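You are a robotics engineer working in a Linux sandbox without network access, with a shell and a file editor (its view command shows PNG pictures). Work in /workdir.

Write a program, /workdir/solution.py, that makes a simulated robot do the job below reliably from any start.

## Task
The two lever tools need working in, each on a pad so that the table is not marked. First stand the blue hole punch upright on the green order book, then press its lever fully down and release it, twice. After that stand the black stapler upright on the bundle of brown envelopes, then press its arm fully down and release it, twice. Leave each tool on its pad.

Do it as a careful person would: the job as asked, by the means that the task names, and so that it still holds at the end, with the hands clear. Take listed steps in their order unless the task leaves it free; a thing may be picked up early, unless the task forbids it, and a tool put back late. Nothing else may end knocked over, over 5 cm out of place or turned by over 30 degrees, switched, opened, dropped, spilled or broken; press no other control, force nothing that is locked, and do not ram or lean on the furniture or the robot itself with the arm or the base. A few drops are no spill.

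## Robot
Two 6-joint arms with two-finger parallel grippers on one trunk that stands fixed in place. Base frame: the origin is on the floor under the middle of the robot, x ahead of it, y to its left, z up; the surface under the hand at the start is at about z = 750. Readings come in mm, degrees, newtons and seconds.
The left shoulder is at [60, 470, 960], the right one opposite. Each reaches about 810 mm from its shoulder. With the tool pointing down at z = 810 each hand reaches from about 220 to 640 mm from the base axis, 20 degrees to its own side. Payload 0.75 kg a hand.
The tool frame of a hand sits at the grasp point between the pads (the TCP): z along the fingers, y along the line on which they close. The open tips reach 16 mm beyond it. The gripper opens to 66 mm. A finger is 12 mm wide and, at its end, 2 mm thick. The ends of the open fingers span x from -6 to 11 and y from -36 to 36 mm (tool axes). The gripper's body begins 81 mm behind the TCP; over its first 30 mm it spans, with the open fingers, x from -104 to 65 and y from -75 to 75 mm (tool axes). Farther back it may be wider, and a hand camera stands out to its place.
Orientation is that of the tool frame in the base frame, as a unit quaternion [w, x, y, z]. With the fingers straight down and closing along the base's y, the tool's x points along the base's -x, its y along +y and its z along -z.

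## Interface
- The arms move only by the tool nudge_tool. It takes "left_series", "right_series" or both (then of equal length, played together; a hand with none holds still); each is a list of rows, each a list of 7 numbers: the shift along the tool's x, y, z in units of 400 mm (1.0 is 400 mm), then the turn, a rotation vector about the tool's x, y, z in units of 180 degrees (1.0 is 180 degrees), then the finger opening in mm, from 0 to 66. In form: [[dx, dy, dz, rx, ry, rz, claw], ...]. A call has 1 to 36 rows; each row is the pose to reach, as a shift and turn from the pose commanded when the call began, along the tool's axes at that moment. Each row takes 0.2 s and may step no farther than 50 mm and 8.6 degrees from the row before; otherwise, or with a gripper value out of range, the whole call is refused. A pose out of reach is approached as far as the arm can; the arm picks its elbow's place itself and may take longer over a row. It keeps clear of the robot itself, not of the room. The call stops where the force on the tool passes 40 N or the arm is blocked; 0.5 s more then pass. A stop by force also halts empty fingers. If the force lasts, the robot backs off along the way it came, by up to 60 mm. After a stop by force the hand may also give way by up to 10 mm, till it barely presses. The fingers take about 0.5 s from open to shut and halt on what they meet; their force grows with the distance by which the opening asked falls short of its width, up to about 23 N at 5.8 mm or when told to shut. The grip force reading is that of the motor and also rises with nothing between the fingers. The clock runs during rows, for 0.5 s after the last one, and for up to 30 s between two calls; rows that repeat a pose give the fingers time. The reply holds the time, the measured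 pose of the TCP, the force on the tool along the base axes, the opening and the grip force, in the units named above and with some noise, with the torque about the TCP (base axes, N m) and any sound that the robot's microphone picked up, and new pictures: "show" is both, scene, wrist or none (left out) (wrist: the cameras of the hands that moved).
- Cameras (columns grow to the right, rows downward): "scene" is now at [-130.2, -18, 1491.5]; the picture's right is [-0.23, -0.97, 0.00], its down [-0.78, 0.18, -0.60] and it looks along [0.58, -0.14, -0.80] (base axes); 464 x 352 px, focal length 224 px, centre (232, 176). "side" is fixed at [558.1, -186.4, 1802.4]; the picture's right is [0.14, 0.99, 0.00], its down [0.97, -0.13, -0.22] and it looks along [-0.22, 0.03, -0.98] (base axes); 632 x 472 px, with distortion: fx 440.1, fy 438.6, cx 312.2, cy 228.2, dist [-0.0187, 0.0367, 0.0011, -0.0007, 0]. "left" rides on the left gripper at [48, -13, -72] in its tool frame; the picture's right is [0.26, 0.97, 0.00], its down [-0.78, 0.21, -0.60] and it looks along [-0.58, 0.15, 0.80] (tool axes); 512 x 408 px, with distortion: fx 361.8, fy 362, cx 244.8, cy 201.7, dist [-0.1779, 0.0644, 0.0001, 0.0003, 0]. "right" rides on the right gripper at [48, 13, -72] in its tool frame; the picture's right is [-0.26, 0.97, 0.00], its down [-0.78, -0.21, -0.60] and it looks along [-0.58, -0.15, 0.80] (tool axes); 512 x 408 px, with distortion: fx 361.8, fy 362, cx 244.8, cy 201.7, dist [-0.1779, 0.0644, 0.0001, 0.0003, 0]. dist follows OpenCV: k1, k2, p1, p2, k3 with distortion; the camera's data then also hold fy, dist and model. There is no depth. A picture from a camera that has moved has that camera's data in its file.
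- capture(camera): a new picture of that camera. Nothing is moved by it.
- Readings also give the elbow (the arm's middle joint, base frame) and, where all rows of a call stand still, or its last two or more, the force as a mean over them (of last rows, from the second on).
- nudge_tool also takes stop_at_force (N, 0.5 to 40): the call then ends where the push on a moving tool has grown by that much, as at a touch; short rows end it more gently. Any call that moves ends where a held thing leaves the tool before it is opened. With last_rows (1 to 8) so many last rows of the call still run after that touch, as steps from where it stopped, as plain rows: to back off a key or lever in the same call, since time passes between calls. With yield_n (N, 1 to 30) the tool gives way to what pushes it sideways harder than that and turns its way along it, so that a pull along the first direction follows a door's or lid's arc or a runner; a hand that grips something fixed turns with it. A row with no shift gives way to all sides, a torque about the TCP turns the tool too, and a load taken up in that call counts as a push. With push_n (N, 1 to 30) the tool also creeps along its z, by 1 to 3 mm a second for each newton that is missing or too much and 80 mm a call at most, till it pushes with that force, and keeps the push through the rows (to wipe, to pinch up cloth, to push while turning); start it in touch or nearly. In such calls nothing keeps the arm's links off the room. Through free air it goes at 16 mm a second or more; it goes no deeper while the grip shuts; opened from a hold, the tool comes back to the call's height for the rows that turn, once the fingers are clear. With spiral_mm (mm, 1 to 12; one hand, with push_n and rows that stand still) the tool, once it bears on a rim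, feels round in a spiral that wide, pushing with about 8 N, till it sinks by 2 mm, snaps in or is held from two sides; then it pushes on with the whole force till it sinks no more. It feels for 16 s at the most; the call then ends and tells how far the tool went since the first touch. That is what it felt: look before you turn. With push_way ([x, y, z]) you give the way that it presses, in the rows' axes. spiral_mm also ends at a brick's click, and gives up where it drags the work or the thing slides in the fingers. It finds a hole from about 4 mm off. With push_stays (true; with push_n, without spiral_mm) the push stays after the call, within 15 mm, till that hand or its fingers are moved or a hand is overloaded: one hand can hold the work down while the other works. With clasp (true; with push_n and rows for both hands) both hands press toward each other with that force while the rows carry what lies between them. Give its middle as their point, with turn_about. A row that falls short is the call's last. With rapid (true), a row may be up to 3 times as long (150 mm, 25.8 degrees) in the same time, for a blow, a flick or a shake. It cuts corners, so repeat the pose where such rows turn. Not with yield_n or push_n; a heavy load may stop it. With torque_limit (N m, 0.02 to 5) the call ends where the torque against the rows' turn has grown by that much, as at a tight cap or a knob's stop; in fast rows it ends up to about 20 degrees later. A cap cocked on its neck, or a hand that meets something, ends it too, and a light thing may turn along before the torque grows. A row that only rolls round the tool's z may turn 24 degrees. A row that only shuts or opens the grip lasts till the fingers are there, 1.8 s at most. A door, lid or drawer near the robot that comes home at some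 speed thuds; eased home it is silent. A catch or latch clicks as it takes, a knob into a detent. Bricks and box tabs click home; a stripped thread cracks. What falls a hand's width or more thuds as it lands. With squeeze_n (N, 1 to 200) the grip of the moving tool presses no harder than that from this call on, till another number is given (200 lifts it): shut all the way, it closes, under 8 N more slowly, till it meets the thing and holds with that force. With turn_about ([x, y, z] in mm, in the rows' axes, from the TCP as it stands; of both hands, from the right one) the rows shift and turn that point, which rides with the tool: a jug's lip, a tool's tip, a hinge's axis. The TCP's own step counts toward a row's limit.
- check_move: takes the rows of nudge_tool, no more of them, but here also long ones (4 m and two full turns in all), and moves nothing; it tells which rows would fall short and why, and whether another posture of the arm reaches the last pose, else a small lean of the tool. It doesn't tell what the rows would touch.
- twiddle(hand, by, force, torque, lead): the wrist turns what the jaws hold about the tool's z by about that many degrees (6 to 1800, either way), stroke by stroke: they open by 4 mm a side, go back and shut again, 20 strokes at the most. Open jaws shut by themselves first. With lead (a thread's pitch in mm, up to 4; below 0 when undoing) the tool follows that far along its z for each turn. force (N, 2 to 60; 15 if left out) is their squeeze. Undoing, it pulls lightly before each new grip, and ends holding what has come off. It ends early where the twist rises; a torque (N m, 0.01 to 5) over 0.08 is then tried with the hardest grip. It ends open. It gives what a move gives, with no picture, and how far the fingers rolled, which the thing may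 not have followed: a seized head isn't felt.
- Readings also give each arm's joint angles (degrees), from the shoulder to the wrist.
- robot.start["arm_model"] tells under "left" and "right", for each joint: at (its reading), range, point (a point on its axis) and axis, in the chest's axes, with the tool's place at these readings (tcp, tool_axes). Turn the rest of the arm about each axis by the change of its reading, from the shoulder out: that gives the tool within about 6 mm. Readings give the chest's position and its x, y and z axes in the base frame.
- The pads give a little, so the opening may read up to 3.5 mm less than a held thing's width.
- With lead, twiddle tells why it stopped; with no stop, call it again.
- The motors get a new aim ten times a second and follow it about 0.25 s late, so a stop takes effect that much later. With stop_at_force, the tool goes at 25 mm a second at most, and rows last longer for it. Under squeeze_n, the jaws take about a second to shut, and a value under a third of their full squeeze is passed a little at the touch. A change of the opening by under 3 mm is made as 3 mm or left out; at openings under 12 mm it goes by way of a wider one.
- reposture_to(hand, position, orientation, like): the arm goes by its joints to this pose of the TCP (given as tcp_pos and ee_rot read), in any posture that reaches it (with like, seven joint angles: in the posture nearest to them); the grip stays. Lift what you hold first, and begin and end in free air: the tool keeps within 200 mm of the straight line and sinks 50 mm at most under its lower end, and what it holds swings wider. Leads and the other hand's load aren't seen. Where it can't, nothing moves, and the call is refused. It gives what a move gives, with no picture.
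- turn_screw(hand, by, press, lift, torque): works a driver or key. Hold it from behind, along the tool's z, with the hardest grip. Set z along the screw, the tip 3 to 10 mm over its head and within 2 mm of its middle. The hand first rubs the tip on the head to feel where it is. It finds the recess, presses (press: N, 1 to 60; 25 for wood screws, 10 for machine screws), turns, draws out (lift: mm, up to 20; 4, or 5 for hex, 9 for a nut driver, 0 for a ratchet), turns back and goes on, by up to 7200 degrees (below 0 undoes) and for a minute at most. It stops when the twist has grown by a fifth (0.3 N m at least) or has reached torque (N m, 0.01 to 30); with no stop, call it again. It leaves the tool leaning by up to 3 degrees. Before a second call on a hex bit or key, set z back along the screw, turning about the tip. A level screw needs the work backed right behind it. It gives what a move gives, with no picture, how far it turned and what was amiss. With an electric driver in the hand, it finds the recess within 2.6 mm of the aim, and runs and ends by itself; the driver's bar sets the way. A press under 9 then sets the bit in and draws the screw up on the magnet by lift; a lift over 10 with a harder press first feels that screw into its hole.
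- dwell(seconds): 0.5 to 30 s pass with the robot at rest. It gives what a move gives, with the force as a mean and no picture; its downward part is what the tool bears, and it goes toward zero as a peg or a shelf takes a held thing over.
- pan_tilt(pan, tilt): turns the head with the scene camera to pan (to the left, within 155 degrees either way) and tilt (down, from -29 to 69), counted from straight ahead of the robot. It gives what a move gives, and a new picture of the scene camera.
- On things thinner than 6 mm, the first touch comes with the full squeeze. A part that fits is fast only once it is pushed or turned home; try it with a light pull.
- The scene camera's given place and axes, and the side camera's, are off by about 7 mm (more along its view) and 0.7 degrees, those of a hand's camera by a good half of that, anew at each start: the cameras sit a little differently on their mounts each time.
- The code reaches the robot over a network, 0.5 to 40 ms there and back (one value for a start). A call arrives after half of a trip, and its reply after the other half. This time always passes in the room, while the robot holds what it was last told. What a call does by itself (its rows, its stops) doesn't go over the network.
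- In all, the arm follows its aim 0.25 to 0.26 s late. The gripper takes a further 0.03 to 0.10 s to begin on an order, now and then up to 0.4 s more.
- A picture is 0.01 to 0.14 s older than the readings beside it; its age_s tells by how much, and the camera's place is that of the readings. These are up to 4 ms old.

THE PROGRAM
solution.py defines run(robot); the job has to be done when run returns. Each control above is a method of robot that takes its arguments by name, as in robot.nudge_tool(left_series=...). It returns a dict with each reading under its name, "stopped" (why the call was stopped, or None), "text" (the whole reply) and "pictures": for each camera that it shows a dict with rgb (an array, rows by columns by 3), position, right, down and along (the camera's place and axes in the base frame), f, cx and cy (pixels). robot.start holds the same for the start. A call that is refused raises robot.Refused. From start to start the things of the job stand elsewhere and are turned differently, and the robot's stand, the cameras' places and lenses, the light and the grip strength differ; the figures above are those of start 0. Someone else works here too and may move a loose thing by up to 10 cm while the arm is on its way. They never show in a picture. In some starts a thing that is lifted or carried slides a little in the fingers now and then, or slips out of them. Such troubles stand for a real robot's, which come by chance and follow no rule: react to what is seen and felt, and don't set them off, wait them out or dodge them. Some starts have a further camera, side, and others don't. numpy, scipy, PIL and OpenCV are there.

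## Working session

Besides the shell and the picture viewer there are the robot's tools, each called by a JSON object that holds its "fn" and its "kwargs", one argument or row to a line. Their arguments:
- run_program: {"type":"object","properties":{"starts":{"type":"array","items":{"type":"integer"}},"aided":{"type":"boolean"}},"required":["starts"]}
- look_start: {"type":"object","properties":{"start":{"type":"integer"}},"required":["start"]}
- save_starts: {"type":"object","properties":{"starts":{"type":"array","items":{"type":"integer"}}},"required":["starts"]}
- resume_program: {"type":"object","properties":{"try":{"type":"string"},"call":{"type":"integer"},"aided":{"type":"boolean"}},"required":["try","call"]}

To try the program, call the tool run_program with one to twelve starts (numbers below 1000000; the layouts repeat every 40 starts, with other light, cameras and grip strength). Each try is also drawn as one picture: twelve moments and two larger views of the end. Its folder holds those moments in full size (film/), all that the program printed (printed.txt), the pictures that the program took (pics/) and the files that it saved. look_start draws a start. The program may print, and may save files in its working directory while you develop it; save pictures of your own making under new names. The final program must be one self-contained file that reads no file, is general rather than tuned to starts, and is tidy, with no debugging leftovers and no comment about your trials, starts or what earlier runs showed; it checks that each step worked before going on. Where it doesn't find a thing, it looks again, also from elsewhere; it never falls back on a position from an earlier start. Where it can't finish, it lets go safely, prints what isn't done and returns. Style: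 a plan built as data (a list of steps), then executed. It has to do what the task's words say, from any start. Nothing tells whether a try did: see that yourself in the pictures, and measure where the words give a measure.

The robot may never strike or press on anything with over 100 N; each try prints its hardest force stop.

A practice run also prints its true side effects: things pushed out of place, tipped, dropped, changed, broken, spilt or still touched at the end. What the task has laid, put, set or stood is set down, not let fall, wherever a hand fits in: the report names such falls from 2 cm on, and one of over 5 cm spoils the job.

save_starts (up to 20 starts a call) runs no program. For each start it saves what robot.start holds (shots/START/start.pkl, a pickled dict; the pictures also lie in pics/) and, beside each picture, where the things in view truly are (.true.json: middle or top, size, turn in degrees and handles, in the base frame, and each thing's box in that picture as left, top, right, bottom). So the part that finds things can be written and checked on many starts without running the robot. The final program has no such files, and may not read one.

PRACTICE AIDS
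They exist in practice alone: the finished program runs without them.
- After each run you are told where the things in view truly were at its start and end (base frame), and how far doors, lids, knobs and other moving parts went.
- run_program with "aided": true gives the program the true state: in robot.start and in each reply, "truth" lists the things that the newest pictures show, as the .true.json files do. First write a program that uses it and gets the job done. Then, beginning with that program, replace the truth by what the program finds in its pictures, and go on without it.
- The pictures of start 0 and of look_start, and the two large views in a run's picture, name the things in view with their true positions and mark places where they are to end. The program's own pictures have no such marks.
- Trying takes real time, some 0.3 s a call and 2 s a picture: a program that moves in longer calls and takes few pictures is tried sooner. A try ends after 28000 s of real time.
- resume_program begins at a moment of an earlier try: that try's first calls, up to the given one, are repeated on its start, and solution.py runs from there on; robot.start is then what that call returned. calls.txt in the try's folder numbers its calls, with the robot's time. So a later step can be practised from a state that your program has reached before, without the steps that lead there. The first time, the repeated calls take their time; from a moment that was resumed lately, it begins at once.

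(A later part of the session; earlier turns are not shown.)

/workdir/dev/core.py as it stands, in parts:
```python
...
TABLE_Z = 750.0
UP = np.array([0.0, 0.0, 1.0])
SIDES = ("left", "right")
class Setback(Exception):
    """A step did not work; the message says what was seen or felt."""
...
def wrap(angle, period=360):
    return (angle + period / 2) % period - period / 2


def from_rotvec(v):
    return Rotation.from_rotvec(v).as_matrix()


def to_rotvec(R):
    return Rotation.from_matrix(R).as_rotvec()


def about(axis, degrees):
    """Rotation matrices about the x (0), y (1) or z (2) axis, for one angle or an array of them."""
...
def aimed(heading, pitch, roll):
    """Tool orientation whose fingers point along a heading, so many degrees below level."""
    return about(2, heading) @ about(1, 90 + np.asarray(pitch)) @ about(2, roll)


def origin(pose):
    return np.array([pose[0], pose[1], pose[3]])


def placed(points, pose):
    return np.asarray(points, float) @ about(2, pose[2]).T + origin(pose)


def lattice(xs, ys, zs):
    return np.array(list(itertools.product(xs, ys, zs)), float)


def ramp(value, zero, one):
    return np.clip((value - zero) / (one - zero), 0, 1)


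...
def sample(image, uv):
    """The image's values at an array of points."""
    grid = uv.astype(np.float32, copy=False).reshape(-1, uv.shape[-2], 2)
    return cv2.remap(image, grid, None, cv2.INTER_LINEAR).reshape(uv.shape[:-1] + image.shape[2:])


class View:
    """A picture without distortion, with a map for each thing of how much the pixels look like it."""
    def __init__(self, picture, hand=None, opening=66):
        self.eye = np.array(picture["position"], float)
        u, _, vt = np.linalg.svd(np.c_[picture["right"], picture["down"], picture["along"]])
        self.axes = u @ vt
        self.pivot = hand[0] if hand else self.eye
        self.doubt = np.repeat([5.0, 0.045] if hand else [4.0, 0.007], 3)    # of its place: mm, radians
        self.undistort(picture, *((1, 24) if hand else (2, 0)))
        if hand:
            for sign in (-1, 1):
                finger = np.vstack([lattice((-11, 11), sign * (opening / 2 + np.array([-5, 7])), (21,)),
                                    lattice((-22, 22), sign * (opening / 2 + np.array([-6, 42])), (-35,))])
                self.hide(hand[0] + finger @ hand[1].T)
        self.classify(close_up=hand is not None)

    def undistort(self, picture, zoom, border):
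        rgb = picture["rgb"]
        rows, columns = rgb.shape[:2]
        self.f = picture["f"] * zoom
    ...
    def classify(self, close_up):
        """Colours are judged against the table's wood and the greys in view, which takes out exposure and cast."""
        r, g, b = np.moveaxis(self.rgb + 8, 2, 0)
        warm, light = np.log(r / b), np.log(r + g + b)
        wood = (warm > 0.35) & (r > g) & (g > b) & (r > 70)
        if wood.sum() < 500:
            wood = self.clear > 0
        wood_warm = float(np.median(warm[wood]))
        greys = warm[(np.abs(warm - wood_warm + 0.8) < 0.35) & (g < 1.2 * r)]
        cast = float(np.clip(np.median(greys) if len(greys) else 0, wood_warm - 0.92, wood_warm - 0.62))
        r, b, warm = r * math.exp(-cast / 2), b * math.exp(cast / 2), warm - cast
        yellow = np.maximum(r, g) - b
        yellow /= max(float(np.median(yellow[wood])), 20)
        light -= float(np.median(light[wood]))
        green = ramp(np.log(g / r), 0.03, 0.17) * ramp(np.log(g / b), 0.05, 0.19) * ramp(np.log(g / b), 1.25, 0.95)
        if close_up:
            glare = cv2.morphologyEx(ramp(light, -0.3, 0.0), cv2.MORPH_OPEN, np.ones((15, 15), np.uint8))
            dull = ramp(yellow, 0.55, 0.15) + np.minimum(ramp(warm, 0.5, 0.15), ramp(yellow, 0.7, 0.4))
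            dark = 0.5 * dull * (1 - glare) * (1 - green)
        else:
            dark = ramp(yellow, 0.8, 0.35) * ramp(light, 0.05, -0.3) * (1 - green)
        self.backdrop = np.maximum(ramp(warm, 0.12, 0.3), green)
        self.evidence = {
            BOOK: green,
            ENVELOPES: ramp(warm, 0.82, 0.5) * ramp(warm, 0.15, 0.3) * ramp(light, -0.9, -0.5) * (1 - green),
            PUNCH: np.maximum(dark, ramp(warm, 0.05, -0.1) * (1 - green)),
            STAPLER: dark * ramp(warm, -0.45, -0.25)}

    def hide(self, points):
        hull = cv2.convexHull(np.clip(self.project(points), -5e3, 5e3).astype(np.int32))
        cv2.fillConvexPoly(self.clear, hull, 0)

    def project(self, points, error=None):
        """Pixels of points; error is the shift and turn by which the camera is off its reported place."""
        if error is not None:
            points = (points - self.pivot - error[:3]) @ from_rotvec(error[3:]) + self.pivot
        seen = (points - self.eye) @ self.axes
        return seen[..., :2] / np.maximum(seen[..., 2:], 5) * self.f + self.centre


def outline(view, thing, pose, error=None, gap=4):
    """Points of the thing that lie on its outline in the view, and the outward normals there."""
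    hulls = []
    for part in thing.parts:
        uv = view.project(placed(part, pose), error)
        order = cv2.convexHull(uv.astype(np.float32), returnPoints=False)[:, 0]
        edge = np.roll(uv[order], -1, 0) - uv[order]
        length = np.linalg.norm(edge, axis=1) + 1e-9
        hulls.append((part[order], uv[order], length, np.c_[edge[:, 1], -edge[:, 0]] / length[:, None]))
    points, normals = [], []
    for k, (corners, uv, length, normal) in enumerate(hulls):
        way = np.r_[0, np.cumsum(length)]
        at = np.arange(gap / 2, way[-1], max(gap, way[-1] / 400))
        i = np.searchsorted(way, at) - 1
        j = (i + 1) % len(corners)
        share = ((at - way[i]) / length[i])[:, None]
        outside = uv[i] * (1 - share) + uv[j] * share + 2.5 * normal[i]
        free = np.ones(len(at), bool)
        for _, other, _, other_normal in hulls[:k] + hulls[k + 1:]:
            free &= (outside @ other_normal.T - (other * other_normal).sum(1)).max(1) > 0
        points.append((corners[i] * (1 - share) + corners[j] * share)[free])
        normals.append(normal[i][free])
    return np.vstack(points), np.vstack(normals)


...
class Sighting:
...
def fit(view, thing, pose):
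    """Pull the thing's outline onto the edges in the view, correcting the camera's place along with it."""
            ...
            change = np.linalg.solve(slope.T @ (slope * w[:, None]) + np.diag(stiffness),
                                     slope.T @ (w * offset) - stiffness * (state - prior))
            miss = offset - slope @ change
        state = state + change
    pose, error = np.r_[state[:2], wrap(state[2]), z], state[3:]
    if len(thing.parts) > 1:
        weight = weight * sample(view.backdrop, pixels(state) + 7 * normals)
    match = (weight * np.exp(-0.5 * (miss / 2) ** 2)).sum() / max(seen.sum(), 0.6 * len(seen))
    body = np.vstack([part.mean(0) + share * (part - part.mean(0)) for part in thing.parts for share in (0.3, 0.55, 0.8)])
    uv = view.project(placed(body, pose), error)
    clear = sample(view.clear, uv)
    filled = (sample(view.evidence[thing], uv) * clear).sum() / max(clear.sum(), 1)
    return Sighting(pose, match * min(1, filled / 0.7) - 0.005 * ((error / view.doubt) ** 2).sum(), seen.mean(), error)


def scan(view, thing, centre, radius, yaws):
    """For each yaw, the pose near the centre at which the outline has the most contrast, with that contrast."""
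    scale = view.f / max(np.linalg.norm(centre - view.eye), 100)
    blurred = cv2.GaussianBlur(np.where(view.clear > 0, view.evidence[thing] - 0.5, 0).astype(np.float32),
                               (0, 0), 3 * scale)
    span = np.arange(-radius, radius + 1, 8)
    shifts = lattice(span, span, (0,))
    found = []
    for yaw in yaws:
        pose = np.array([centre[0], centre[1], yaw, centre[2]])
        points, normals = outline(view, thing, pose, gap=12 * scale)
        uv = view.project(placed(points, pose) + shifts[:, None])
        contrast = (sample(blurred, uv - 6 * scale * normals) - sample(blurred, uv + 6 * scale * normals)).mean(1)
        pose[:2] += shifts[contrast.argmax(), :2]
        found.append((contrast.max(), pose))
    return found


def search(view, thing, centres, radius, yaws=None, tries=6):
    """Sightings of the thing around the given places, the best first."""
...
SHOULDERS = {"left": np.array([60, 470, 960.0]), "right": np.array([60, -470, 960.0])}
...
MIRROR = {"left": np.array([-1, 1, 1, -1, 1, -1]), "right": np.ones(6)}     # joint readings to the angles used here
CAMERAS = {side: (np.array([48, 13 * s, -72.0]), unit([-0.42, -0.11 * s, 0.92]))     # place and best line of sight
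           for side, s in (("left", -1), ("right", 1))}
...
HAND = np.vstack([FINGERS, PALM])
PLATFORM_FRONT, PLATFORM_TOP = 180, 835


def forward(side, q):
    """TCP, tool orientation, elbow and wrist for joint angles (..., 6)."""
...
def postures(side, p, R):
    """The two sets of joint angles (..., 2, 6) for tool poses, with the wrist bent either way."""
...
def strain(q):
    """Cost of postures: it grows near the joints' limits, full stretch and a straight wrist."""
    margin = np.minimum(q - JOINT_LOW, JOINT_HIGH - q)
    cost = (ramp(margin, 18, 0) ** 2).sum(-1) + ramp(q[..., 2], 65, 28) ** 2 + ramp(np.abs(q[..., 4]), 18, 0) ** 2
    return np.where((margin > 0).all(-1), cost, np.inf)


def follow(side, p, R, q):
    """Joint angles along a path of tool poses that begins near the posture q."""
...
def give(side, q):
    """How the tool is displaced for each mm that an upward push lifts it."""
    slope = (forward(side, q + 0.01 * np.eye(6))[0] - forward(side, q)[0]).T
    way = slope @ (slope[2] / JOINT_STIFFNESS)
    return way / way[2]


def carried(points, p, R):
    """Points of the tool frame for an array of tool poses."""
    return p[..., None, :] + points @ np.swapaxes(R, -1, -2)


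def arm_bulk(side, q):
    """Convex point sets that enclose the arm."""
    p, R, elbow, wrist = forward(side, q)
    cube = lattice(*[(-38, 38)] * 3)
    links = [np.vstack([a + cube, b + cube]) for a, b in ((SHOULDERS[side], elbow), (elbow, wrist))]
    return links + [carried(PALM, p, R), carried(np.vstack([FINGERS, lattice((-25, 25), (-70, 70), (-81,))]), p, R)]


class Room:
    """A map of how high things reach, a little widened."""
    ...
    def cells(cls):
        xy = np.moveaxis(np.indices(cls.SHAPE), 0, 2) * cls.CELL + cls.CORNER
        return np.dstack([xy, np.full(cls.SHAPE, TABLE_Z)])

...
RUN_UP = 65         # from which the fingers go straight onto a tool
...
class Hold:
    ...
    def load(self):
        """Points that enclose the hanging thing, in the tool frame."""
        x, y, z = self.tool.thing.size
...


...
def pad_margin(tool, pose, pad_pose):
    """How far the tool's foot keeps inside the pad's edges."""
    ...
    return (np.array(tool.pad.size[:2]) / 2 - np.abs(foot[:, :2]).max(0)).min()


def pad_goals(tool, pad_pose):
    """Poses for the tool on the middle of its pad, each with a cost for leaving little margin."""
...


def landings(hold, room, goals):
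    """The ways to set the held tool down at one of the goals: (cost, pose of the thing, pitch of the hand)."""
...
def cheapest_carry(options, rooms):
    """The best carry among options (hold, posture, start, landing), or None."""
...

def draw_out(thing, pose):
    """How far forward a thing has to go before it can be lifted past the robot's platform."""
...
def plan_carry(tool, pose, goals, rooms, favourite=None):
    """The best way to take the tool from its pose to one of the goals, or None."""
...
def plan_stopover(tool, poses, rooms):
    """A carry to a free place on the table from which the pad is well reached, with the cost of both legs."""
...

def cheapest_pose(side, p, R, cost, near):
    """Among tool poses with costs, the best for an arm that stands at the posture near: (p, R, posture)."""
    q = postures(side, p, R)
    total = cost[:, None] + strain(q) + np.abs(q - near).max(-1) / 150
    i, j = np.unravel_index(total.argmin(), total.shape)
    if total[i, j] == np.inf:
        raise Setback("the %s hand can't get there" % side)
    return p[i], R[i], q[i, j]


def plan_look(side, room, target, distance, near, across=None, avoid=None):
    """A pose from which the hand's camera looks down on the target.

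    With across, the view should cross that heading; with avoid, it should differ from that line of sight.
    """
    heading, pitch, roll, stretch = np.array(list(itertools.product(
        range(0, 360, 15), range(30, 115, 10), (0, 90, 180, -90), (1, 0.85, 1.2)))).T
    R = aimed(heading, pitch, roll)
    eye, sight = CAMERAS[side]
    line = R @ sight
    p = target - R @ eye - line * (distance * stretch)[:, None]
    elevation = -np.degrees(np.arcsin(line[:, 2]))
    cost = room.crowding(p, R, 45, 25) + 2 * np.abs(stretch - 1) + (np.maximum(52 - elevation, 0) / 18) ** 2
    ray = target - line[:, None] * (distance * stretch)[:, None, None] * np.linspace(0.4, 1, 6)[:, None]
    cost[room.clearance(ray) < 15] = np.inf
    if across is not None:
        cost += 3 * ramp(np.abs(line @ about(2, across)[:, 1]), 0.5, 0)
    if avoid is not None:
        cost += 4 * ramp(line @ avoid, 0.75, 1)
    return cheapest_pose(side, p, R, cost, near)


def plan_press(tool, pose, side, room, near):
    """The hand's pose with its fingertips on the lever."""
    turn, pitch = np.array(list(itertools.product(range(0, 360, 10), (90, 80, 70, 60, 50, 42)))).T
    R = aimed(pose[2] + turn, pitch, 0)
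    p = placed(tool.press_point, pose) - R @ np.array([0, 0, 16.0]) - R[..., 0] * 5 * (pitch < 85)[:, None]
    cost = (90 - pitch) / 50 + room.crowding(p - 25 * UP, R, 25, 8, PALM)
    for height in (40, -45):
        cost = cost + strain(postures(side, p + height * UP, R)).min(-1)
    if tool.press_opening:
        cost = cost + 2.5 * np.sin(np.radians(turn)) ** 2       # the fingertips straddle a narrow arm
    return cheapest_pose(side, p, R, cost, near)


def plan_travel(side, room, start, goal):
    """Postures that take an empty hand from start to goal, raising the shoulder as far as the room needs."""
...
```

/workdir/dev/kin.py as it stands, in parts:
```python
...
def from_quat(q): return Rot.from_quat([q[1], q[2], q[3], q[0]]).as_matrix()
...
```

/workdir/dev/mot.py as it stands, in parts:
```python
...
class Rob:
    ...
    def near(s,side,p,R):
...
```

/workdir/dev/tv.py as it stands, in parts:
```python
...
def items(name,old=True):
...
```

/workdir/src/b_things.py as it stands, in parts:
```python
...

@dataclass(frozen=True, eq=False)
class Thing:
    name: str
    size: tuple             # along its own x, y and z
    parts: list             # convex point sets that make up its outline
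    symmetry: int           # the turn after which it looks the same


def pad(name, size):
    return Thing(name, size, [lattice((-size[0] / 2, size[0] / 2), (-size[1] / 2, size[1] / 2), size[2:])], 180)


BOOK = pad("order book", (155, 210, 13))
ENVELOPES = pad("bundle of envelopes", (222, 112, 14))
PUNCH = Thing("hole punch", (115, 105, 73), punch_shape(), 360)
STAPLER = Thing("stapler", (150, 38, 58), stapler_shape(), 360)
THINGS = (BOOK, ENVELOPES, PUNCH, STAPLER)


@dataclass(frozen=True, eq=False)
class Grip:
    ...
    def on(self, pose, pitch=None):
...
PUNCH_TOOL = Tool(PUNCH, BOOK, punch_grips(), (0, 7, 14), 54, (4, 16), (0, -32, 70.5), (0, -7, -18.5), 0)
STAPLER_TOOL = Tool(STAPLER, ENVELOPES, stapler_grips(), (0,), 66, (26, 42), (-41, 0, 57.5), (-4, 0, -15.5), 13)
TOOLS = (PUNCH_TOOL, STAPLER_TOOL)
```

```bash
cd /workdir/src; python - <<'E'
s=open('b_things.py').read()
s=s.replace("(-41, 0, 57.5), (-4, 0, -15.5), 13)","(-30, 0, 57.5), (-4, 0, -14), 13)")
s=s.replace('''    symmetry: int           # the turn after which it looks the same


def pad(name, size):
    return Thing(name, size, [lattice((-size[0] / 2, size[0] / 2), (-size[1] / 2, size[1] / 2), size[2:])], 180)


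BOOK = pad("order book", (155, 210, 13))
ENVELOPES = pad("bundle of envelopes", (222, 112, 14))
''','''    symmetry: int           # the turn after which its outline is the same
    stamp: tuple = ()       # where it bears a red stamp

    def solid(self, pose):
        return placed(np.vstack(self.parts), pose)


def top_face(x, y, z):
    return [lattice((-x / 2, x / 2), (-y / 2, y / 2), (z,))]


BOOK = Thing("order book", (155, 210, 13), top_face(155, 210, 13), 180)
ENVELOPES = Thing("bundle of envelopes", (222, 112, 14), top_face(222, 112, 14), 180, stamp=(82, 32))
''').replace("THINGS = (BOOK, ENVELOPES, PUNCH, STAPLER)","THINGS = (PUNCH, STAPLER, BOOK, ENVELOPES)")
open('b_things.py','w').write(s)

s=open('a_geo.py').read()
s=s.replace('UP = np.array','PLATFORM_FRONT, PLATFORM_TOP = 180, 835     # the plate on which the arms stand\nUP = np.array')
open('a_geo.py','w').write(s)
s=open('d_arm.py').read()
s=s.replace('PLATFORM_FRONT, PLATFORM_TOP = 180, 835\n','')
open('d_arm.py','w').write(s)

s=open('c_vision.py').read()
s=s.replace('''        self.classify(close_up=hand is not None)
''','''        self.classify(close_up=hand is not None)
        if self.eye[2] > PLATFORM_TOP:
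            pixels = np.dstack(np.indices(self.clear.shape)[::-1])
            self.clear[self.ground(pixels, PLATFORM_TOP)[..., 0] < PLATFORM_FRONT + 8] = 0
''')
s=s.replace('''        self.evidence = {''','''        self.wood = ramp(warm, 0.2, 0.35) * ramp(light, -1.0, -0.7) * (1 - green)
        self.red = ramp(np.log(r * b / g ** 2) - float(np.median(np.log(r * b / g ** 2)[wood])), 0.2, 0.45)
        self.evidence = {''')
s=s.replace('''

def outline(view''','''
    def ground(self, uv, z, error=np.zeros(6)):
        """Where the rays through pixels meet the level z; far ahead for those that don't."""
        turn = from_rotvec(error[3:])
        eye = turn @ (self.eye - self.pivot) + self.pivot + error[:3]
        rays = np.insert((uv - self.centre) / self.f, 2, 1, axis=-1) @ (turn @ self.axes).T
        return np.where(rays[..., 2:] < -0.01, eye + rays * (z - eye[2]) / np.minimum(rays[..., 2:], -0.01), 1e5)

    def hide_thing(self, thing, sighting):
        points = thing.solid(sighting.pose)
        self.hide(points + 0.08 * (points - points.mean(0)), sighting.error)


def outline(view''')
s=s.replace('''    def hide(self, points):
        hull = cv2.convexHull(np.clip(self.project(points), -5e3, 5e3).astype(np.int32))''','''    def hide(self, points, error=None):
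        hull = cv2.convexHull(np.clip(self.project(points, error), -5e3, 5e3).astype(np.int32))''')
a=s.index('    body = np.vstack'); b=s.index('def scan(')
s=s[:a]+'''    match *= surface_match(view, thing, pose, error)
    return Sighting(pose, match - 0.005 * ((error / view.doubt) ** 2).sum(), seen.mean(), error)


def surface_match(view, thing, pose, error):
    """Whether what lies inside the outline looks like the thing, 0 to 1."""
    def values(image, points):
        return sample(image, view.project(placed(points, pose), error))

    body = np.vstack([part.mean(0) + share * (part - part.mean(0)) for part in thing.parts for share in (0.3, 0.55, 0.8)])
    clear = values(view.clear, body)
    match = min(1, (values(view.evidence[thing], body) * clear).sum() / max(clear.sum(), 1) / 0.7)
    if thing.stamp:
        patch = lattice((-10, 0, 10), (-10, 0, 10), thing.size[2:])
        corners = np.vstack([patch + sign * np.r_[thing.stamp, 0] for sign in (1, -1)])
        match *= 0.5 + 0.5 * max(values(view.red, corners).max(), 0.6 * (1 - values(view.clear, corners).min()))
    return match


'''+s[b:]
open('c_vision.py','w').write(s)

s=open('e_plan.py').read()
a=s.index('def cheapest_pose'); b=s.index('def plan_look')
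s=s[:a]+'''@dataclass
class Station:
    """A pose of a hand, with the posture for it."""
    side: str
    p: np.ndarray
    R: np.ndarray
    q: np.ndarray
    cost: float


def cheapest_station(side, p, R, cost, near):
    """The best among tool poses with costs, for an arm that comes from the posture near."""
    q = postures(side, p, R)
    total = cost[:, None] + strain(q) + np.abs(q - near).max(-1) / 150
    i, j = np.unravel_index(total.argmin(), total.shape)
    return Station(side, p[i], R[i], q[i, j], total[i, j])


'''+s[b:]
s=s.replace('cheapest_pose(','cheapest_station(').replace('(90, 80, 70, 60, 50, 42)','(90, 80, 70, 60, 50, 42, 35, 28)')
s=s.replace('''        range(0, 360, 15), range(30, 115, 10), (0, 90, 180, -90), (1, 0.85, 1.2)))).T
    R = aimed(heading, pitch, roll)
    eye, sight = CAMERAS[side]''','''        range(0, 360, 15), range(30, 115, 10), (0, 90, 180, -90), (1, 0.85, 1.2)))).T
    R = aimed(heading, pitch, roll)
    eye, sight = CAMERAS[side]''')
open('e_plan.py','w').write(s)
E
cat > f_motion.py <<'E'

# ---------------------------------------------------------------- moving an arm

class Arm:
    """One arm. Its joints are soft, so the pose that it is told (aim) differs from the one it reads (p, R)."""

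    def __init__(self, robot, side):
        self.robot, self.side = robot, side
        self.read(robot.start)
        self.aim, self.opening = (self.p, self.R), 66
        self.rest = postures(side, SHOULDERS[side] + [150, 0, 10], aimed(0, 90, 0))[0]

    def read(self, reply):
        w, *xyz = reply[self.side + "_ee_rot"]
        self.p, self.R = np.array(reply[self.side + "_tcp_pos"], float), Rotation.from_quat([*xyz, w]).as_matrix()
        self.q = np.delete(reply[self.side + "_joint angles"], 2) * MIRROR[self.side]
        self.width = reply[self.side + "_gripper_width"]
        self.push = reply[self.side + "_force"][2]
        if reply["stopped"]:
            self.aim = (self.p, self.R)
            raise Setback(reply["stopped"])

    @property
    def lag(self):
        return self.p - self.aim[0]

    def at_rest(self):
        return np.abs(self.q - self.rest).max() < 6

    def glide(self, ps, Rs):
        """Go through closely spaced tool poses."""
        poses = list(zip(ps, Rs))
        for first in range(0, len(poses), 24):
            p0, R0 = self.aim
            rows = [[*map(float, R0.T @ (p - p0) / 400), *map(float, to_rotvec(R0.T @ R) / math.pi), self.opening]
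                    for p, R in poses[first:first + 24]]
            reply = self.robot.nudge_tool(**{self.side + "_series": rows + rows[-1:]})
            self.aim = poses[first + len(rows) - 1]
            self.read(reply)

    def move(self, p, R=None, step=20):
        """Go straight to a tool pose."""
        p0, R0 = self.aim
        turn = np.zeros(3) if R is None else to_rotvec(R @ R0.T)
        count = max(1, math.ceil(math.dist(p, p0) / step), math.ceil(math.degrees(np.linalg.norm(turn)) / 5))
        shares = np.arange(1, count + 1)[:, None] / count
        self.glide(p0 + shares * (p - p0), from_rotvec(shares * turn) @ R0)

    def shift(self, by, step=20):
        self.move(self.aim[0] + by, step=step)

    def reach(self, p, R=None, step=20):
        """Go straight to a tool pose, allowing for how the hand trails its aim."""
        self.move(p - self.lag, R, step)

    def grip(self, opening):
        self.opening = opening
        self.glide([self.aim[0]] * 3, [self.aim[1]] * 3)

    def swing(self, q):
        """Go by the joints to a posture, in legs that stay close to the straight line."""
        path = np.linspace(self.q, q, 13)
        p = forward(self.side, path)[0]
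        stray = np.linalg.norm(p - np.linspace(p[0], p[-1], len(p)), axis=1).max()
        if stray > 140 or p[:, 2].min() < min(p[0, 2], p[-1, 2]) - 30:
            self.swing(path[6])
            return self.swing(q)
        p, R, _, _ = forward(self.side, q)
        *xyz, w = map(float, Rotation.from_matrix(R).as_quat())
        like = [float(angle) for angle in np.insert(q * MIRROR[self.side], 2, 0)]
        try:
            reply = self.robot.reposture_to(hand=self.side, position=[float(v) for v in p], orientation=[w, *xyz], like=like)
        except self.robot.Refused as refusal:
            raise Setback(str(refusal)) from None
        self.aim = (p, R)
        self.read(reply)

    def travel(self, q, room):
        """Take the empty hand to a posture by a free way."""
        last = self.q
        for posture in plan_travel(self.side, room, self.q, q):
            if np.abs(posture - last).max() > 0.01:
                self.swing(posture)
            last = posture

    def view(self):
        self.read(self.robot.dwell(seconds=0.5))
        return View(self.robot.capture(camera=self.side)["pictures"][self.side], (self.p, self.R), self.width)

E
cat > g_job.py <<'E'

# ---------------------------------------------------------------- the job

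WORK_AREA = lattice((300, 520, 740), (-550, -330, -110, 110, 330, 550), (TABLE_Z,))
SURE = {PUNCH: 0.48, STAPLER: 0.48, BOOK: 0.5, ENVELOPES: 0.33}     # least match in the head's picture
SURE_CLOSE_UP = 0.3


class Job:
    def __init__(self, robot):
        self.robot = robot
        self.arms = {side: Arm(robot, side) for side in SIDES}
        self.poses = {}             # where each thing is, as well as is known
        self.surveyed = {}          # where the head's camera last put it
        self.checked = set()        # the tools seen from close by to stand on their pads
        self.clutter = np.full(Room.SHAPE, 100 / Room.CLUTTER_HEIGHT)
        self.arm = self.arms["right"]

    # ------------------------------------------------------------ knowing the room

    def room(self, side, without=None):
        """The room for one arm, with the other at rest."""
        other = self.arms[SIDES[side == "left"]]
        solids = [thing.solid(pose) for thing, pose in self.poses.items() if thing is not without]
        return Room(self.clutter, solids + arm_bulk(other.side, other.rest))

    def rooms(self, without):
        return {side: self.room(side, without) for side in SIDES}

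    def head_view(self, pan=0, tilt=45):
        view = View(self.robot.pan_tilt(pan=pan, tilt=tilt)["pictures"]["scene"])
        for arm in self.arms.values():
            for solid in arm_bulk(arm.side, arm.q):
                view.hide(solid)
        return view

    def survey(self):
        """Find the four things and the clutter with the head's camera, from other angles where need be."""
        self.rest()
        found = {}
        for pan, tilt, aside in ((0, 45, 0), (25, 52, 50), (-25, 52, 50), (0, 36, 80)):
            for arm in self.arms.values():
                if aside:
                    arm.swing(arm.rest + [math.copysign(aside, SHOULDERS[arm.side][1]), -15, 0, 0, 0, 0])
            view = self.head_view(pan, tilt)
            for thing in THINGS:
                sighting = fit(view, thing, found[thing]) if thing in found else search(view, thing, WORK_AREA, 112)[0]
                print("   survey", thing.name, sighting.pose.round(), round(sighting.match, 2), round(sighting.seen, 2))
                if sighting.match > SURE[thing]:
                    found[thing] = sighting.pose
                    view.hide_thing(thing, sighting)
            if not aside:
                uv = view.project(Room.cells())
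                other = (sample(view.wood, uv) < 0.5) & (sample(view.clear, uv) > 0)
                self.clutter = cv2.morphologyEx(other.astype(np.uint8), cv2.MORPH_OPEN, np.ones((4, 4), np.uint8))
            if len(found) == len(THINGS):
                break
        for tool in TOOLS:
            if tool.thing in found and tool.pad in found:
                found[tool.thing] = self.on_its_support(view, tool, found[tool.thing], found[tool.pad])
        self.surveyed = found
        self.poses = {thing: pose.copy() for thing, pose in found.items()}
        self.checked.clear()

    @staticmethod
    def on_its_support(view, tool, pose, pad_pose):
        """The pose of a tool that was taken to stand on the table, raised along the line of sight if it is on its pad."""
        top = TABLE_Z + tool.pad.size[2]
        x, y, _ = view.ground(view.project(origin(pose)), top)
        within = np.abs(([x, y, top] - origin(pad_pose)) @ about(2, pad_pose[2]))[:2] < np.array(tool.pad.size[:2]) / 2
        return np.array([x, y, pose[2], top]) if within.all() else pose

    def need(self, *things):
        missing = [thing.name for thing in things if thing not in self.poses]
        if missing:
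            raise Setback("can't find the " + " or the ".join(missing))

    def go(self, side, q):
        """Take one arm to a posture, with the other at rest."""
        for arm in self.arms.values():
            if arm.side != side and not arm.at_rest():
                arm.travel(arm.rest, self.room(arm.side))
        self.arm = self.arms[side]
        self.arm.travel(q, self.room(side))

    def look(self, side, thing, distance, near, across=None):
        """Sight a thing with a hand's camera, from a second side if the first view is unclear."""
        pose, avoid = self.poses[thing], None
        for _ in range(2):
            station = plan_look(side, self.room(side), origin(pose) + 0.4 * thing.size[2] * UP, distance, near, across, avoid)
            if station.cost == np.inf:
                break
            self.go(side, station.q)
            if self.arm.opening != 66:
                self.arm.grip(66)
            view = self.arm.view()
            for radius in (48, 128):
                best, *others = search(view, thing, [origin(pose)], radius, tries=4)
                print("   look", thing.name, best.pose.round(), round(best.match, 2), [round(o.match, 2) for o in others], round(best.seen, 2))
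                if best.match > SURE_CLOSE_UP + 0.1 * (radius > 100):
                    return view, best, others
            avoid = station.R @ CAMERAS[side][1]
        raise Setback("the %s isn't where it was" % thing.name)

    # ------------------------------------------------------------ standing a tool on its pad

    def stand(self, tool):
        """Bring the tool onto the middle of its pad, and see from close by that it stands there."""
        self.need(tool.thing, tool.pad)
        for _ in range(4):
            if self.poses[tool.thing][3] > TABLE_Z + 1 and (tool in self.checked or self.inspect(tool)):
                return
            carry = self.prepare_grip(tool)
            self.take(carry)
            self.set_down(self.carry_over(carry))
        raise Setback("the %s doesn't get onto the %s" % (tool.thing.name, tool.pad.name))

    def choose_carry(self, tool, favourite=None):
        rooms = self.rooms(without=tool.thing)
        pose = self.poses[tool.thing]
        carry = plan_carry(tool, pose, pad_goals(tool, self.poses[tool.pad]), rooms, favourite)
        if carry is None or carry.cost > 4:
            detour = plan_stopover(tool, self.poses, rooms)
            if detour and (carry is None or detour.cost < carry.cost):
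                return detour
        if carry is None:
            raise Setback("no way found to carry the " + tool.thing.name)
        return carry

    def prepare_grip(self, tool):
        """Plan the carry, and sight the tool from close to where the hand will take it."""
        thing = tool.thing
        carry = self.choose_carry(tool)
        for _ in range(4):
            before, hold = self.poses[thing], carry.hold
            _, sighting, _ = self.look(hold.side, thing, 225, carry.q)
            pose = sighting.pose.copy()
            pose[:2] -= sighting.error[:2]
            moved = math.dist(pose[:2], before[:2]) > 32 or abs(wrap(pose[2] - before[2], 180)) > 15
            if not moved and tool.pad in self.surveyed and before[3] == TABLE_Z and thing in self.surveyed:
                self.poses[tool.pad][:2] = self.surveyed[tool.pad][:2] + 0.7 * (pose[:2] - self.surveyed[thing][:2])
            if moved:
                self.surveyed.pop(thing, None)
            self.poses[thing] = pose
            carry = self.choose_carry(tool, hold)
            print("   plan", carry.hold.side, round(carry.hold.grip.heading), round(carry.hold.grip.pitch), round(carry.hold.grip.roll), carry.goal.round(), round(carry.cost, 1), carry.q.round())
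            if not moved and carry.hold.side == hold.side and np.abs(carry.q - self.arm.q).max() < 110:
                break
        self.lean = sighting.error[2]
        return carry

    def take(self, carry):
        """Put the fingers round the tool and close them."""
        hold, tool = carry.hold, carry.hold.tool
        p, R = hold.grip.on(self.poses[tool.thing])
        way = p - np.outer((0, RUN_UP / 2, RUN_UP), R[:, 2])
        self.go(hold.side, follow(hold.side, way + 6 * UP, np.array([R] * 3), carry.q)[-1])
        arm = self.arm
        arm.opening = tool.opening
        arm.move(way[1] + 6 * UP - [*arm.lag[:2], 0], R, step=12)
        arm.reach(p, step=12)
        if math.dist(arm.p, p) > 4:
            arm.reach(p)
        print("   at grip", (arm.p - p).round(1), arm.lag.round(1))
        if math.dist(arm.p, p) > 10:
            raise Setback("the fingers don't get round the " + tool.thing.name)
        arm.grip(0)
        print("   closed", arm.width)
        if not tool.held_width[0] < arm.width < 45:
            raise Setback("the fingers missed the " + tool.thing.name)
        self.checked.discard(tool)

    def check_hold(self, tool):
        if not tool.held_width[0] < self.arm.width < tool.held_width[1]:
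            raise Setback("the %s isn't properly in the fingers" % tool.thing.name)

    def follow_carry(self, carry):
        """Play a carry's path. The hand trails less while the shoulder sinks than while it rises."""
        arm = self.arm
        sinking = np.gradient(follow(arm.side, carry.p, carry.R, arm.q)[:, 1]) > 0
        allowance = np.clip(-arm.lag[2], 12, 34) - 13 * np.convolve(sinking, [0.34, 0.33, 0.33])[:len(sinking)]
        arm.glide(carry.p + np.outer(allowance, UP), carry.R)
        print("   carried", (arm.p - carry.p[-1]).round(1), arm.lag.round(1), arm.width)
        self.check_hold(carry.hold.tool)

    def carry_over(self, carry):
        """Lift the tool and take it over its goal, following the pad if that has been moved meanwhile."""
        arm, hold, tool = self.arm, carry.hold, carry.hold.tool
        forward_first = draw_out(tool.thing, self.poses[tool.thing])
        if forward_first:
            arm.move(arm.p + 24 * UP, step=10)
            arm.shift([forward_first, 0, 0], step=10)
        arm.move(carry.p[0] + 22 * UP, step=12)
        print("   lifted", (arm.p - carry.p[0]).round(1), arm.lag.round(1), arm.width)
        if arm.p[2] < carry.p[0, 2] - 4:
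            arm.shift((carry.p[0, 2] - arm.p[2]) * UP)
        self.check_hold(tool)
        self.follow_carry(carry)
        if carry.goal[3] > TABLE_Z and self.pad_has_moved(hold):
            room = self.room(arm.side, without=tool.thing)
            onward = cheapest_carry([(hold, arm.q, carry.end, landing) for landing in
                                     landings(hold, room, pad_goals(tool, self.poses[tool.pad]))], {arm.side: room})
            if onward:
                carry = onward
                self.follow_carry(carry)
        return carry

    def pad_has_moved(self, hold):
        """Look at the pad past the held tool, and take up its new place if it has one."""
        pad = hold.tool.pad
        view = self.head_view()
        view.hide(carried(hold.load() * 1.15, self.arm.p, self.arm.R))
        view.hide(carried(hold.load(), self.arm.p + 45 * UP, self.arm.R))
        old = fit(view, pad, self.surveyed[pad])
        new = search(view, pad, [origin(self.surveyed[pad])], 120)[0]
        change = new.pose - self.surveyed[pad]
        change[2] = wrap(change[2], 180)
        print("   pad", change.round(), round(old.match, 2), round(new.match, 2), round(new.seen, 2))
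        if new.match < 0.7 * SURE[pad] or (np.hypot(*change[:2]) < 15 and abs(change[2]) < 10):
            return False
        if math.dist(old.pose[:2], self.surveyed[pad][:2]) < 10 and old.match > 0.8 * new.match:
            return False
        self.poses[pad] = self.poses[pad] + change
        self.surveyed[pad] = new.pose
        return True

    def set_down(self, carry):
        """Lower the tool till its support takes the weight, let go and back off."""
        arm, hold = self.arm, carry.hold
        p, R = hold.grip.on(carry.goal, carry.end[3])
        p[2] = carry.goal[2 + 1] - (R[2] @ hold.load().T).min()
        arm.move(np.r_[p[:2] - arm.lag[:2], p[2] + 19], step=10)
        arm.move(np.r_[p[:2] - arm.lag[:2], p[2] + 16], step=10)
        free = arm.lag[2]
        while arm.lag[2] < free + 5:
            print("      down", (arm.p - p).round(1), arm.lag.round(1), arm.push)
            if arm.p[2] < p[2] - 30:
                raise Setback("nothing is under the " + hold.tool.thing.name)
            arm.shift(-3 * UP)
            free = min(free, arm.lag[2])
        print("   set", (arm.p - p).round(1), arm.lag.round(1), arm.push, arm.width)
        self.check_hold(hold.tool)
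        self.poses[hold.tool.thing] = carry.goal.copy()
        self.surveyed.pop(hold.tool.thing, None)
        self.let_go(hold.tool.opening)

    def let_go(self, opening):
        arm = self.arm
        arm.grip(opening)
        arm.move(arm.p - RUN_UP * arm.R[:, 2] + 14 * UP, step=14)

    def inspect(self, tool):
        """Sight the tool and its pad in one picture; true if it stands well on the pad."""
        thing, pad = tool.thing, tool.pad
        side = self.arm.side
        view, sighting, others = self.look(side, thing, 320, self.arm.q, across=self.poses[thing][2] if thing is STAPLER else None)
        view.hide_thing(thing, sighting)
        under = search(view, pad, [origin(self.poses[pad])], 128, tries=4)[0]
        top = TABLE_Z + pad.size[2]
        pad_pose = under.pose.copy()
        pad_pose[:2] = view.ground(view.project(np.r_[pad_pose[:2], top], under.error), top, sighting.error)[:2]
        margin, off = pad_margin(tool, sighting.pose, pad_pose), math.dist(sighting.pose[:2], pad_pose[:2])
        print("   inspect", pad_pose.round(), round(under.match, 2), round(under.seen, 2), "margin", round(margin), "off", (sighting.pose - pad_pose).round())
        if under.match < 0.2:
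            raise Setback("can't see the %s under the %s" % (pad.name, thing.name))
        self.poses[thing], self.poses[pad] = sighting.pose, pad_pose
        if (margin > 3 and off < 25) or (margin > -8 and off < 8):
            self.checked.add(tool)
        return tool in self.checked

    # ------------------------------------------------------------ working a lever

    def press(self, tool):
        """Press the lever down to its stop and let it come back up."""
        self.stand(tool)
        thing = tool.thing
        rooms = self.rooms(without=thing)

        def best_station():
            return min((plan_press(tool, self.poses[thing], side, rooms[side], arm.q) for side, arm in self.arms.items()),
                       key=lambda station: station.cost + 1.5 * (station.side != self.arm.side))

        station = best_station()
        if station.cost == np.inf:
            raise Setback("the lever of the %s is out of reach" % thing.name)
        before = self.poses[thing]
        _, sighting, others = self.look(station.side, thing, 210, station.q)
        same_way = [s for s in [sighting] + others if abs(wrap(s.pose[2] - before[2])) < 30 and s.match > sighting.match - 0.1]
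        sighting = (same_way or [sighting])[0]
        self.poses[thing] = sighting.pose - np.r_[sighting.error[:2], 0, 0]
        if math.dist(sighting.pose[:2], before[:2]) > 30 or not same_way:
            self.checked.discard(tool)
            raise Setback("the %s has moved" % thing.name)
        station = plan_press(tool, self.poses[thing], station.side, rooms[station.side], station.q)
        way = station.p + np.outer((0, 20, 40), UP)
        self.go(station.side, follow(station.side, way, np.array([station.R] * 3), station.q)[-1])
        self.stroke(tool, station)

    def stroke(self, tool, station):
        arm = self.arm
        arm.grip(tool.press_opening)
        for height in (22, 16):
            arm.move(np.r_[station.p[:2] - arm.lag[:2], station.p[2] + height], station.R)
        stroke = about(2, self.poses[tool.thing][2]) @ tool.stroke
        start, way, full = arm.aim[0], give(arm.side, arm.q), -stroke[2]
        free, idle, touch, stalls, sunk = arm.lag[2], arm.push, arm.p[2], 0, 0
        while stalls < 2 and arm.push < min(idle + 26, 33) and sunk < full + 12 and touch > station.p[2] - 16:
            sunk, bearing, z = touch - arm.p[2], arm.lag[2] - free, arm.p[2]
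            if bearing < 1.2:
                free, touch, sunk, bearing = min(free, arm.lag[2]), z, 0, 0
            aim = start + stroke * min(sunk / full, 1) - way * bearing
            arm.move(np.r_[aim[:2], arm.aim[0][2] - 3])
            stalls = stalls + 1 if z - arm.p[2] < 0.8 and sunk > 0.65 * full else 0
            print("      press", (arm.p - station.p).round(1), arm.lag.round(1), arm.push, round(sunk, 1))
        sunk, bearing = touch - arm.p[2], arm.lag[2] - free
        print("   pressed", round(sunk, 1), round(bearing, 1), arm.push, stalls, round(touch - station.p[2], 1))
        arm.move(start + 10 * UP, step=12)
        arm.shift(30 * UP)
        if not (0.65 * full < sunk < full + 12 and bearing > 6):
            raise Setback("the lever of the %s went %d mm, not %d" % (tool.thing.name, sunk, full))

    # ------------------------------------------------------------ ending

    def rest(self):
        """Take both hands clear of the table."""
        for arm in sorted(self.arms.values(), key=lambda a: a is not self.arm):
            if not arm.at_rest():
                arm.travel(arm.rest, self.room(arm.side))

    def confirm(self):
        """With the hands clear, see that both tools are still on their pads."""
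        self.survey()
        for tool in TOOLS:
            self.need(tool.thing, tool.pad)
            if pad_margin(tool, self.poses[tool.thing], self.poses[tool.pad]) < -8:
                self.stand(tool)
        self.rest()

    def recover(self):
        """Put down whatever is held, and get the hand clear."""
        arm = self.arm
        if arm.opening == 0 and arm.width > 4:
            for _ in range(40):
                if arm.lag[2] > 2:
                    break
                arm.shift(-4 * UP)
        self.let_go(66)


PLAN = [
    ("find the tools and the pads", Job.survey),
    ("stand the hole punch on the order book", Job.stand, PUNCH_TOOL),
    ("press the hole punch a first time", Job.press, PUNCH_TOOL),
    ("press the hole punch a second time", Job.press, PUNCH_TOOL),
    ("stand the stapler on the envelopes", Job.stand, STAPLER_TOOL),
    ("press the stapler a first time", Job.press, STAPLER_TOOL),
    ("press the stapler a second time", Job.press, STAPLER_TOOL),
    ("see that each tool is left on its pad", Job.confirm),
]


def run(robot):
    job = Job(robot)
    for what, action, *arguments in PLAN:
        for attempt in range(4):
            try:
                if attempt:
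                    job.survey()
                action(job, *arguments)
                print("done:", what)
                break
            except Setback as setback:
                print("setback (%s): %s" % (what, setback))
                job.recover()
        else:
            print("not done:", what)
            return
E
cat > z_debug.py <<'E'


# ---- development recorder
import pickle as _pickle, traceback as _tb
np.set_printoptions(suppress=True, linewidth=200, legacy='1.25')
_run = run
class _Rec:
    def __init__(s, robot):
        s._r = robot; s.Refused = robot.Refused; s.start = robot.start; s.log = [('start', {}, robot.start)]
    def __getattr__(s, name):
        def call(**kw):
            try: rep = getattr(s._r, name)(**kw)
            except s.Refused as e:
                s.log.append((name, kw, str(e))); print('   REFUSED', name, e); raise
            s.log.append((name, kw, rep))
            heard = [l for l in rep['text'].split('\n') if l.startswith('heard')]
            if heard or rep['stopped']: print('   !! call', len(s.log) - 1, name, rep.get('clock'), heard, rep['stopped'] or '')
            if rep.get('pictures'):
                print('   PIC call', len(s.log) - 1, list(rep['pictures']), ' | '.join('%s %s %s t%s' % (t['name'][:7], t['centre'], t['yaw'], t.get('tilt')) for t in rep.get('truth') or [] if t['name'] in [x.name for x in THINGS]))
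            return rep
        return call
def run(robot):
    rec = _Rec(robot)
    try: _run(rec)
    except Exception: _tb.print_exc(file=__import__('sys').stdout)
    finally: _pickle.dump(rec.log, open('log.pkl', 'wb'))
E
cat > build.sh <<'E'
cd /workdir/src; cat a_geo.py b_things.py c_vision.py d_arm.py e_plan.py f_motion.py g_job.py > ../dev/core.py
cat ../dev/core.py z_debug.py > ../solution.py; python -c "import sys; sys.path.insert(0,'/workdir'); import solution"
E
sh build.sh; cd ../dev; python tv.py
```

```text
40  | [ 7. -9. -1.]     0.76 o0.50 f0.00 | [-0. -1. -0.]     0.81 o0.67 f0.33 | [-1. -2.  0.]     0.85 o0.36 f0.00 | [-9. -2.  0.]     0.62 o0.00 f0.13 0.8
41  | [-2. -1.  1.]     0.64 o0.55 f0.00 | [-1. -0. -0.]     0.76 o0.61 f0.40 | [-12.  -1.   0.]  0.88 o0.35 f0.00 | [-11.  -8.  -1.]  0.55 o0.00 f0.18 0.8
42  | [18.  2.  1.]     0.67 o0.58 f0.41 | [14. 12.  1.]     0.84 o0.70 f0.44 | [17.  5.  1.]     0.87 o0.38 f0.42 | [12.  6.  1.]     0.54 o0.00 f0.09 0.7
43  | [ 7. -3. -1.]     0.79 o0.59 f0.00 | [ 6.  2. -1.]     0.77 o0.69 f0.37 | [ 5. -7.  2.]     0.81 o0.38 f0.28 | [-2. -5.  0.]     0.60 o0.00 f0.44 0.6
44  | [ 4.  6. -1.]     0.64 o0.53 f0.44 | [11. 16. -0.]     0.71 o0.57 f0.40 | [13. 10.  0.]     0.90 o0.40 f0.42 | [ 4. 10. -0.]     0.60 o0.00 f0.08 1.0
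45  | [ 13. -17.   1.]  0.83 o0.55 f0.41 | [10. -8.  1.]     0.83 o0.73 f0.36 | [ 5. -8.  1.]     0.86 o0.37 f0.39 | [ 9. -3. -1.]     0.43 o0.00 f0.19 0.7
46  | [-1.  8.  0.]     0.77 o0.62 f0.52 | [-7. 10.  2.]     0.80 o0.73 f0.37 | [-5. 14.  0.]     0.89 o0.38 f0.24 | [-11.  11.   0.]  0.60 o0.00 f0.12 0.7
47  | [17.  2.  0.]     0.74 o0.56 f0.37 | [13.  2. -0.]     0.84 o0.70 f0.36 | [ 9.  4. -0.]     0.83 o0.34 f0.36 | [8. 0. 1.]        0.61 o0.00 f0.17 0.7
48  | [ 9. -3. -0.]     0.81 o0.47 f0.00 | [9. 0. 0.]        0.84 o0.71 f0.42 | [-1. -4. -1.]     0.85 o0.37 f0.00 | [ 5. -3. -0.]     0.54 o0.00 f0.10 0.6
49  | [11.  4. -1.]     0.73 o0.42 f0.36 | [14. 14. -1.]     0.53 o0.49 f0.41 | [13.  6.  0.]     0.86 o0.36 f0.00 | [ 9.  8. -1.]     0.60 o0.00 f0.20 0.7
50  | [ 4. -8. -2.]     0.74 o0.44 f0.39 | [ 8. -2.  0.]     0.78 o0.65 f0.35 | [-4. -3. -0.]     0.79 o0.36 f0.35 | [ 7. -6.  0.]     0.61 o0.00 f0.15 0.9
57  | [10. -3.  2.]     0.84 o0.72 f0.00 | [   6.   -5. -171.] 0.73 o0.43 f0.59 | [ 6. -1.  1.]     0.83 o0.38 f0.34 | [ -1. -10.  -0.]  0.57 o0.00 f0.20 0.7
```

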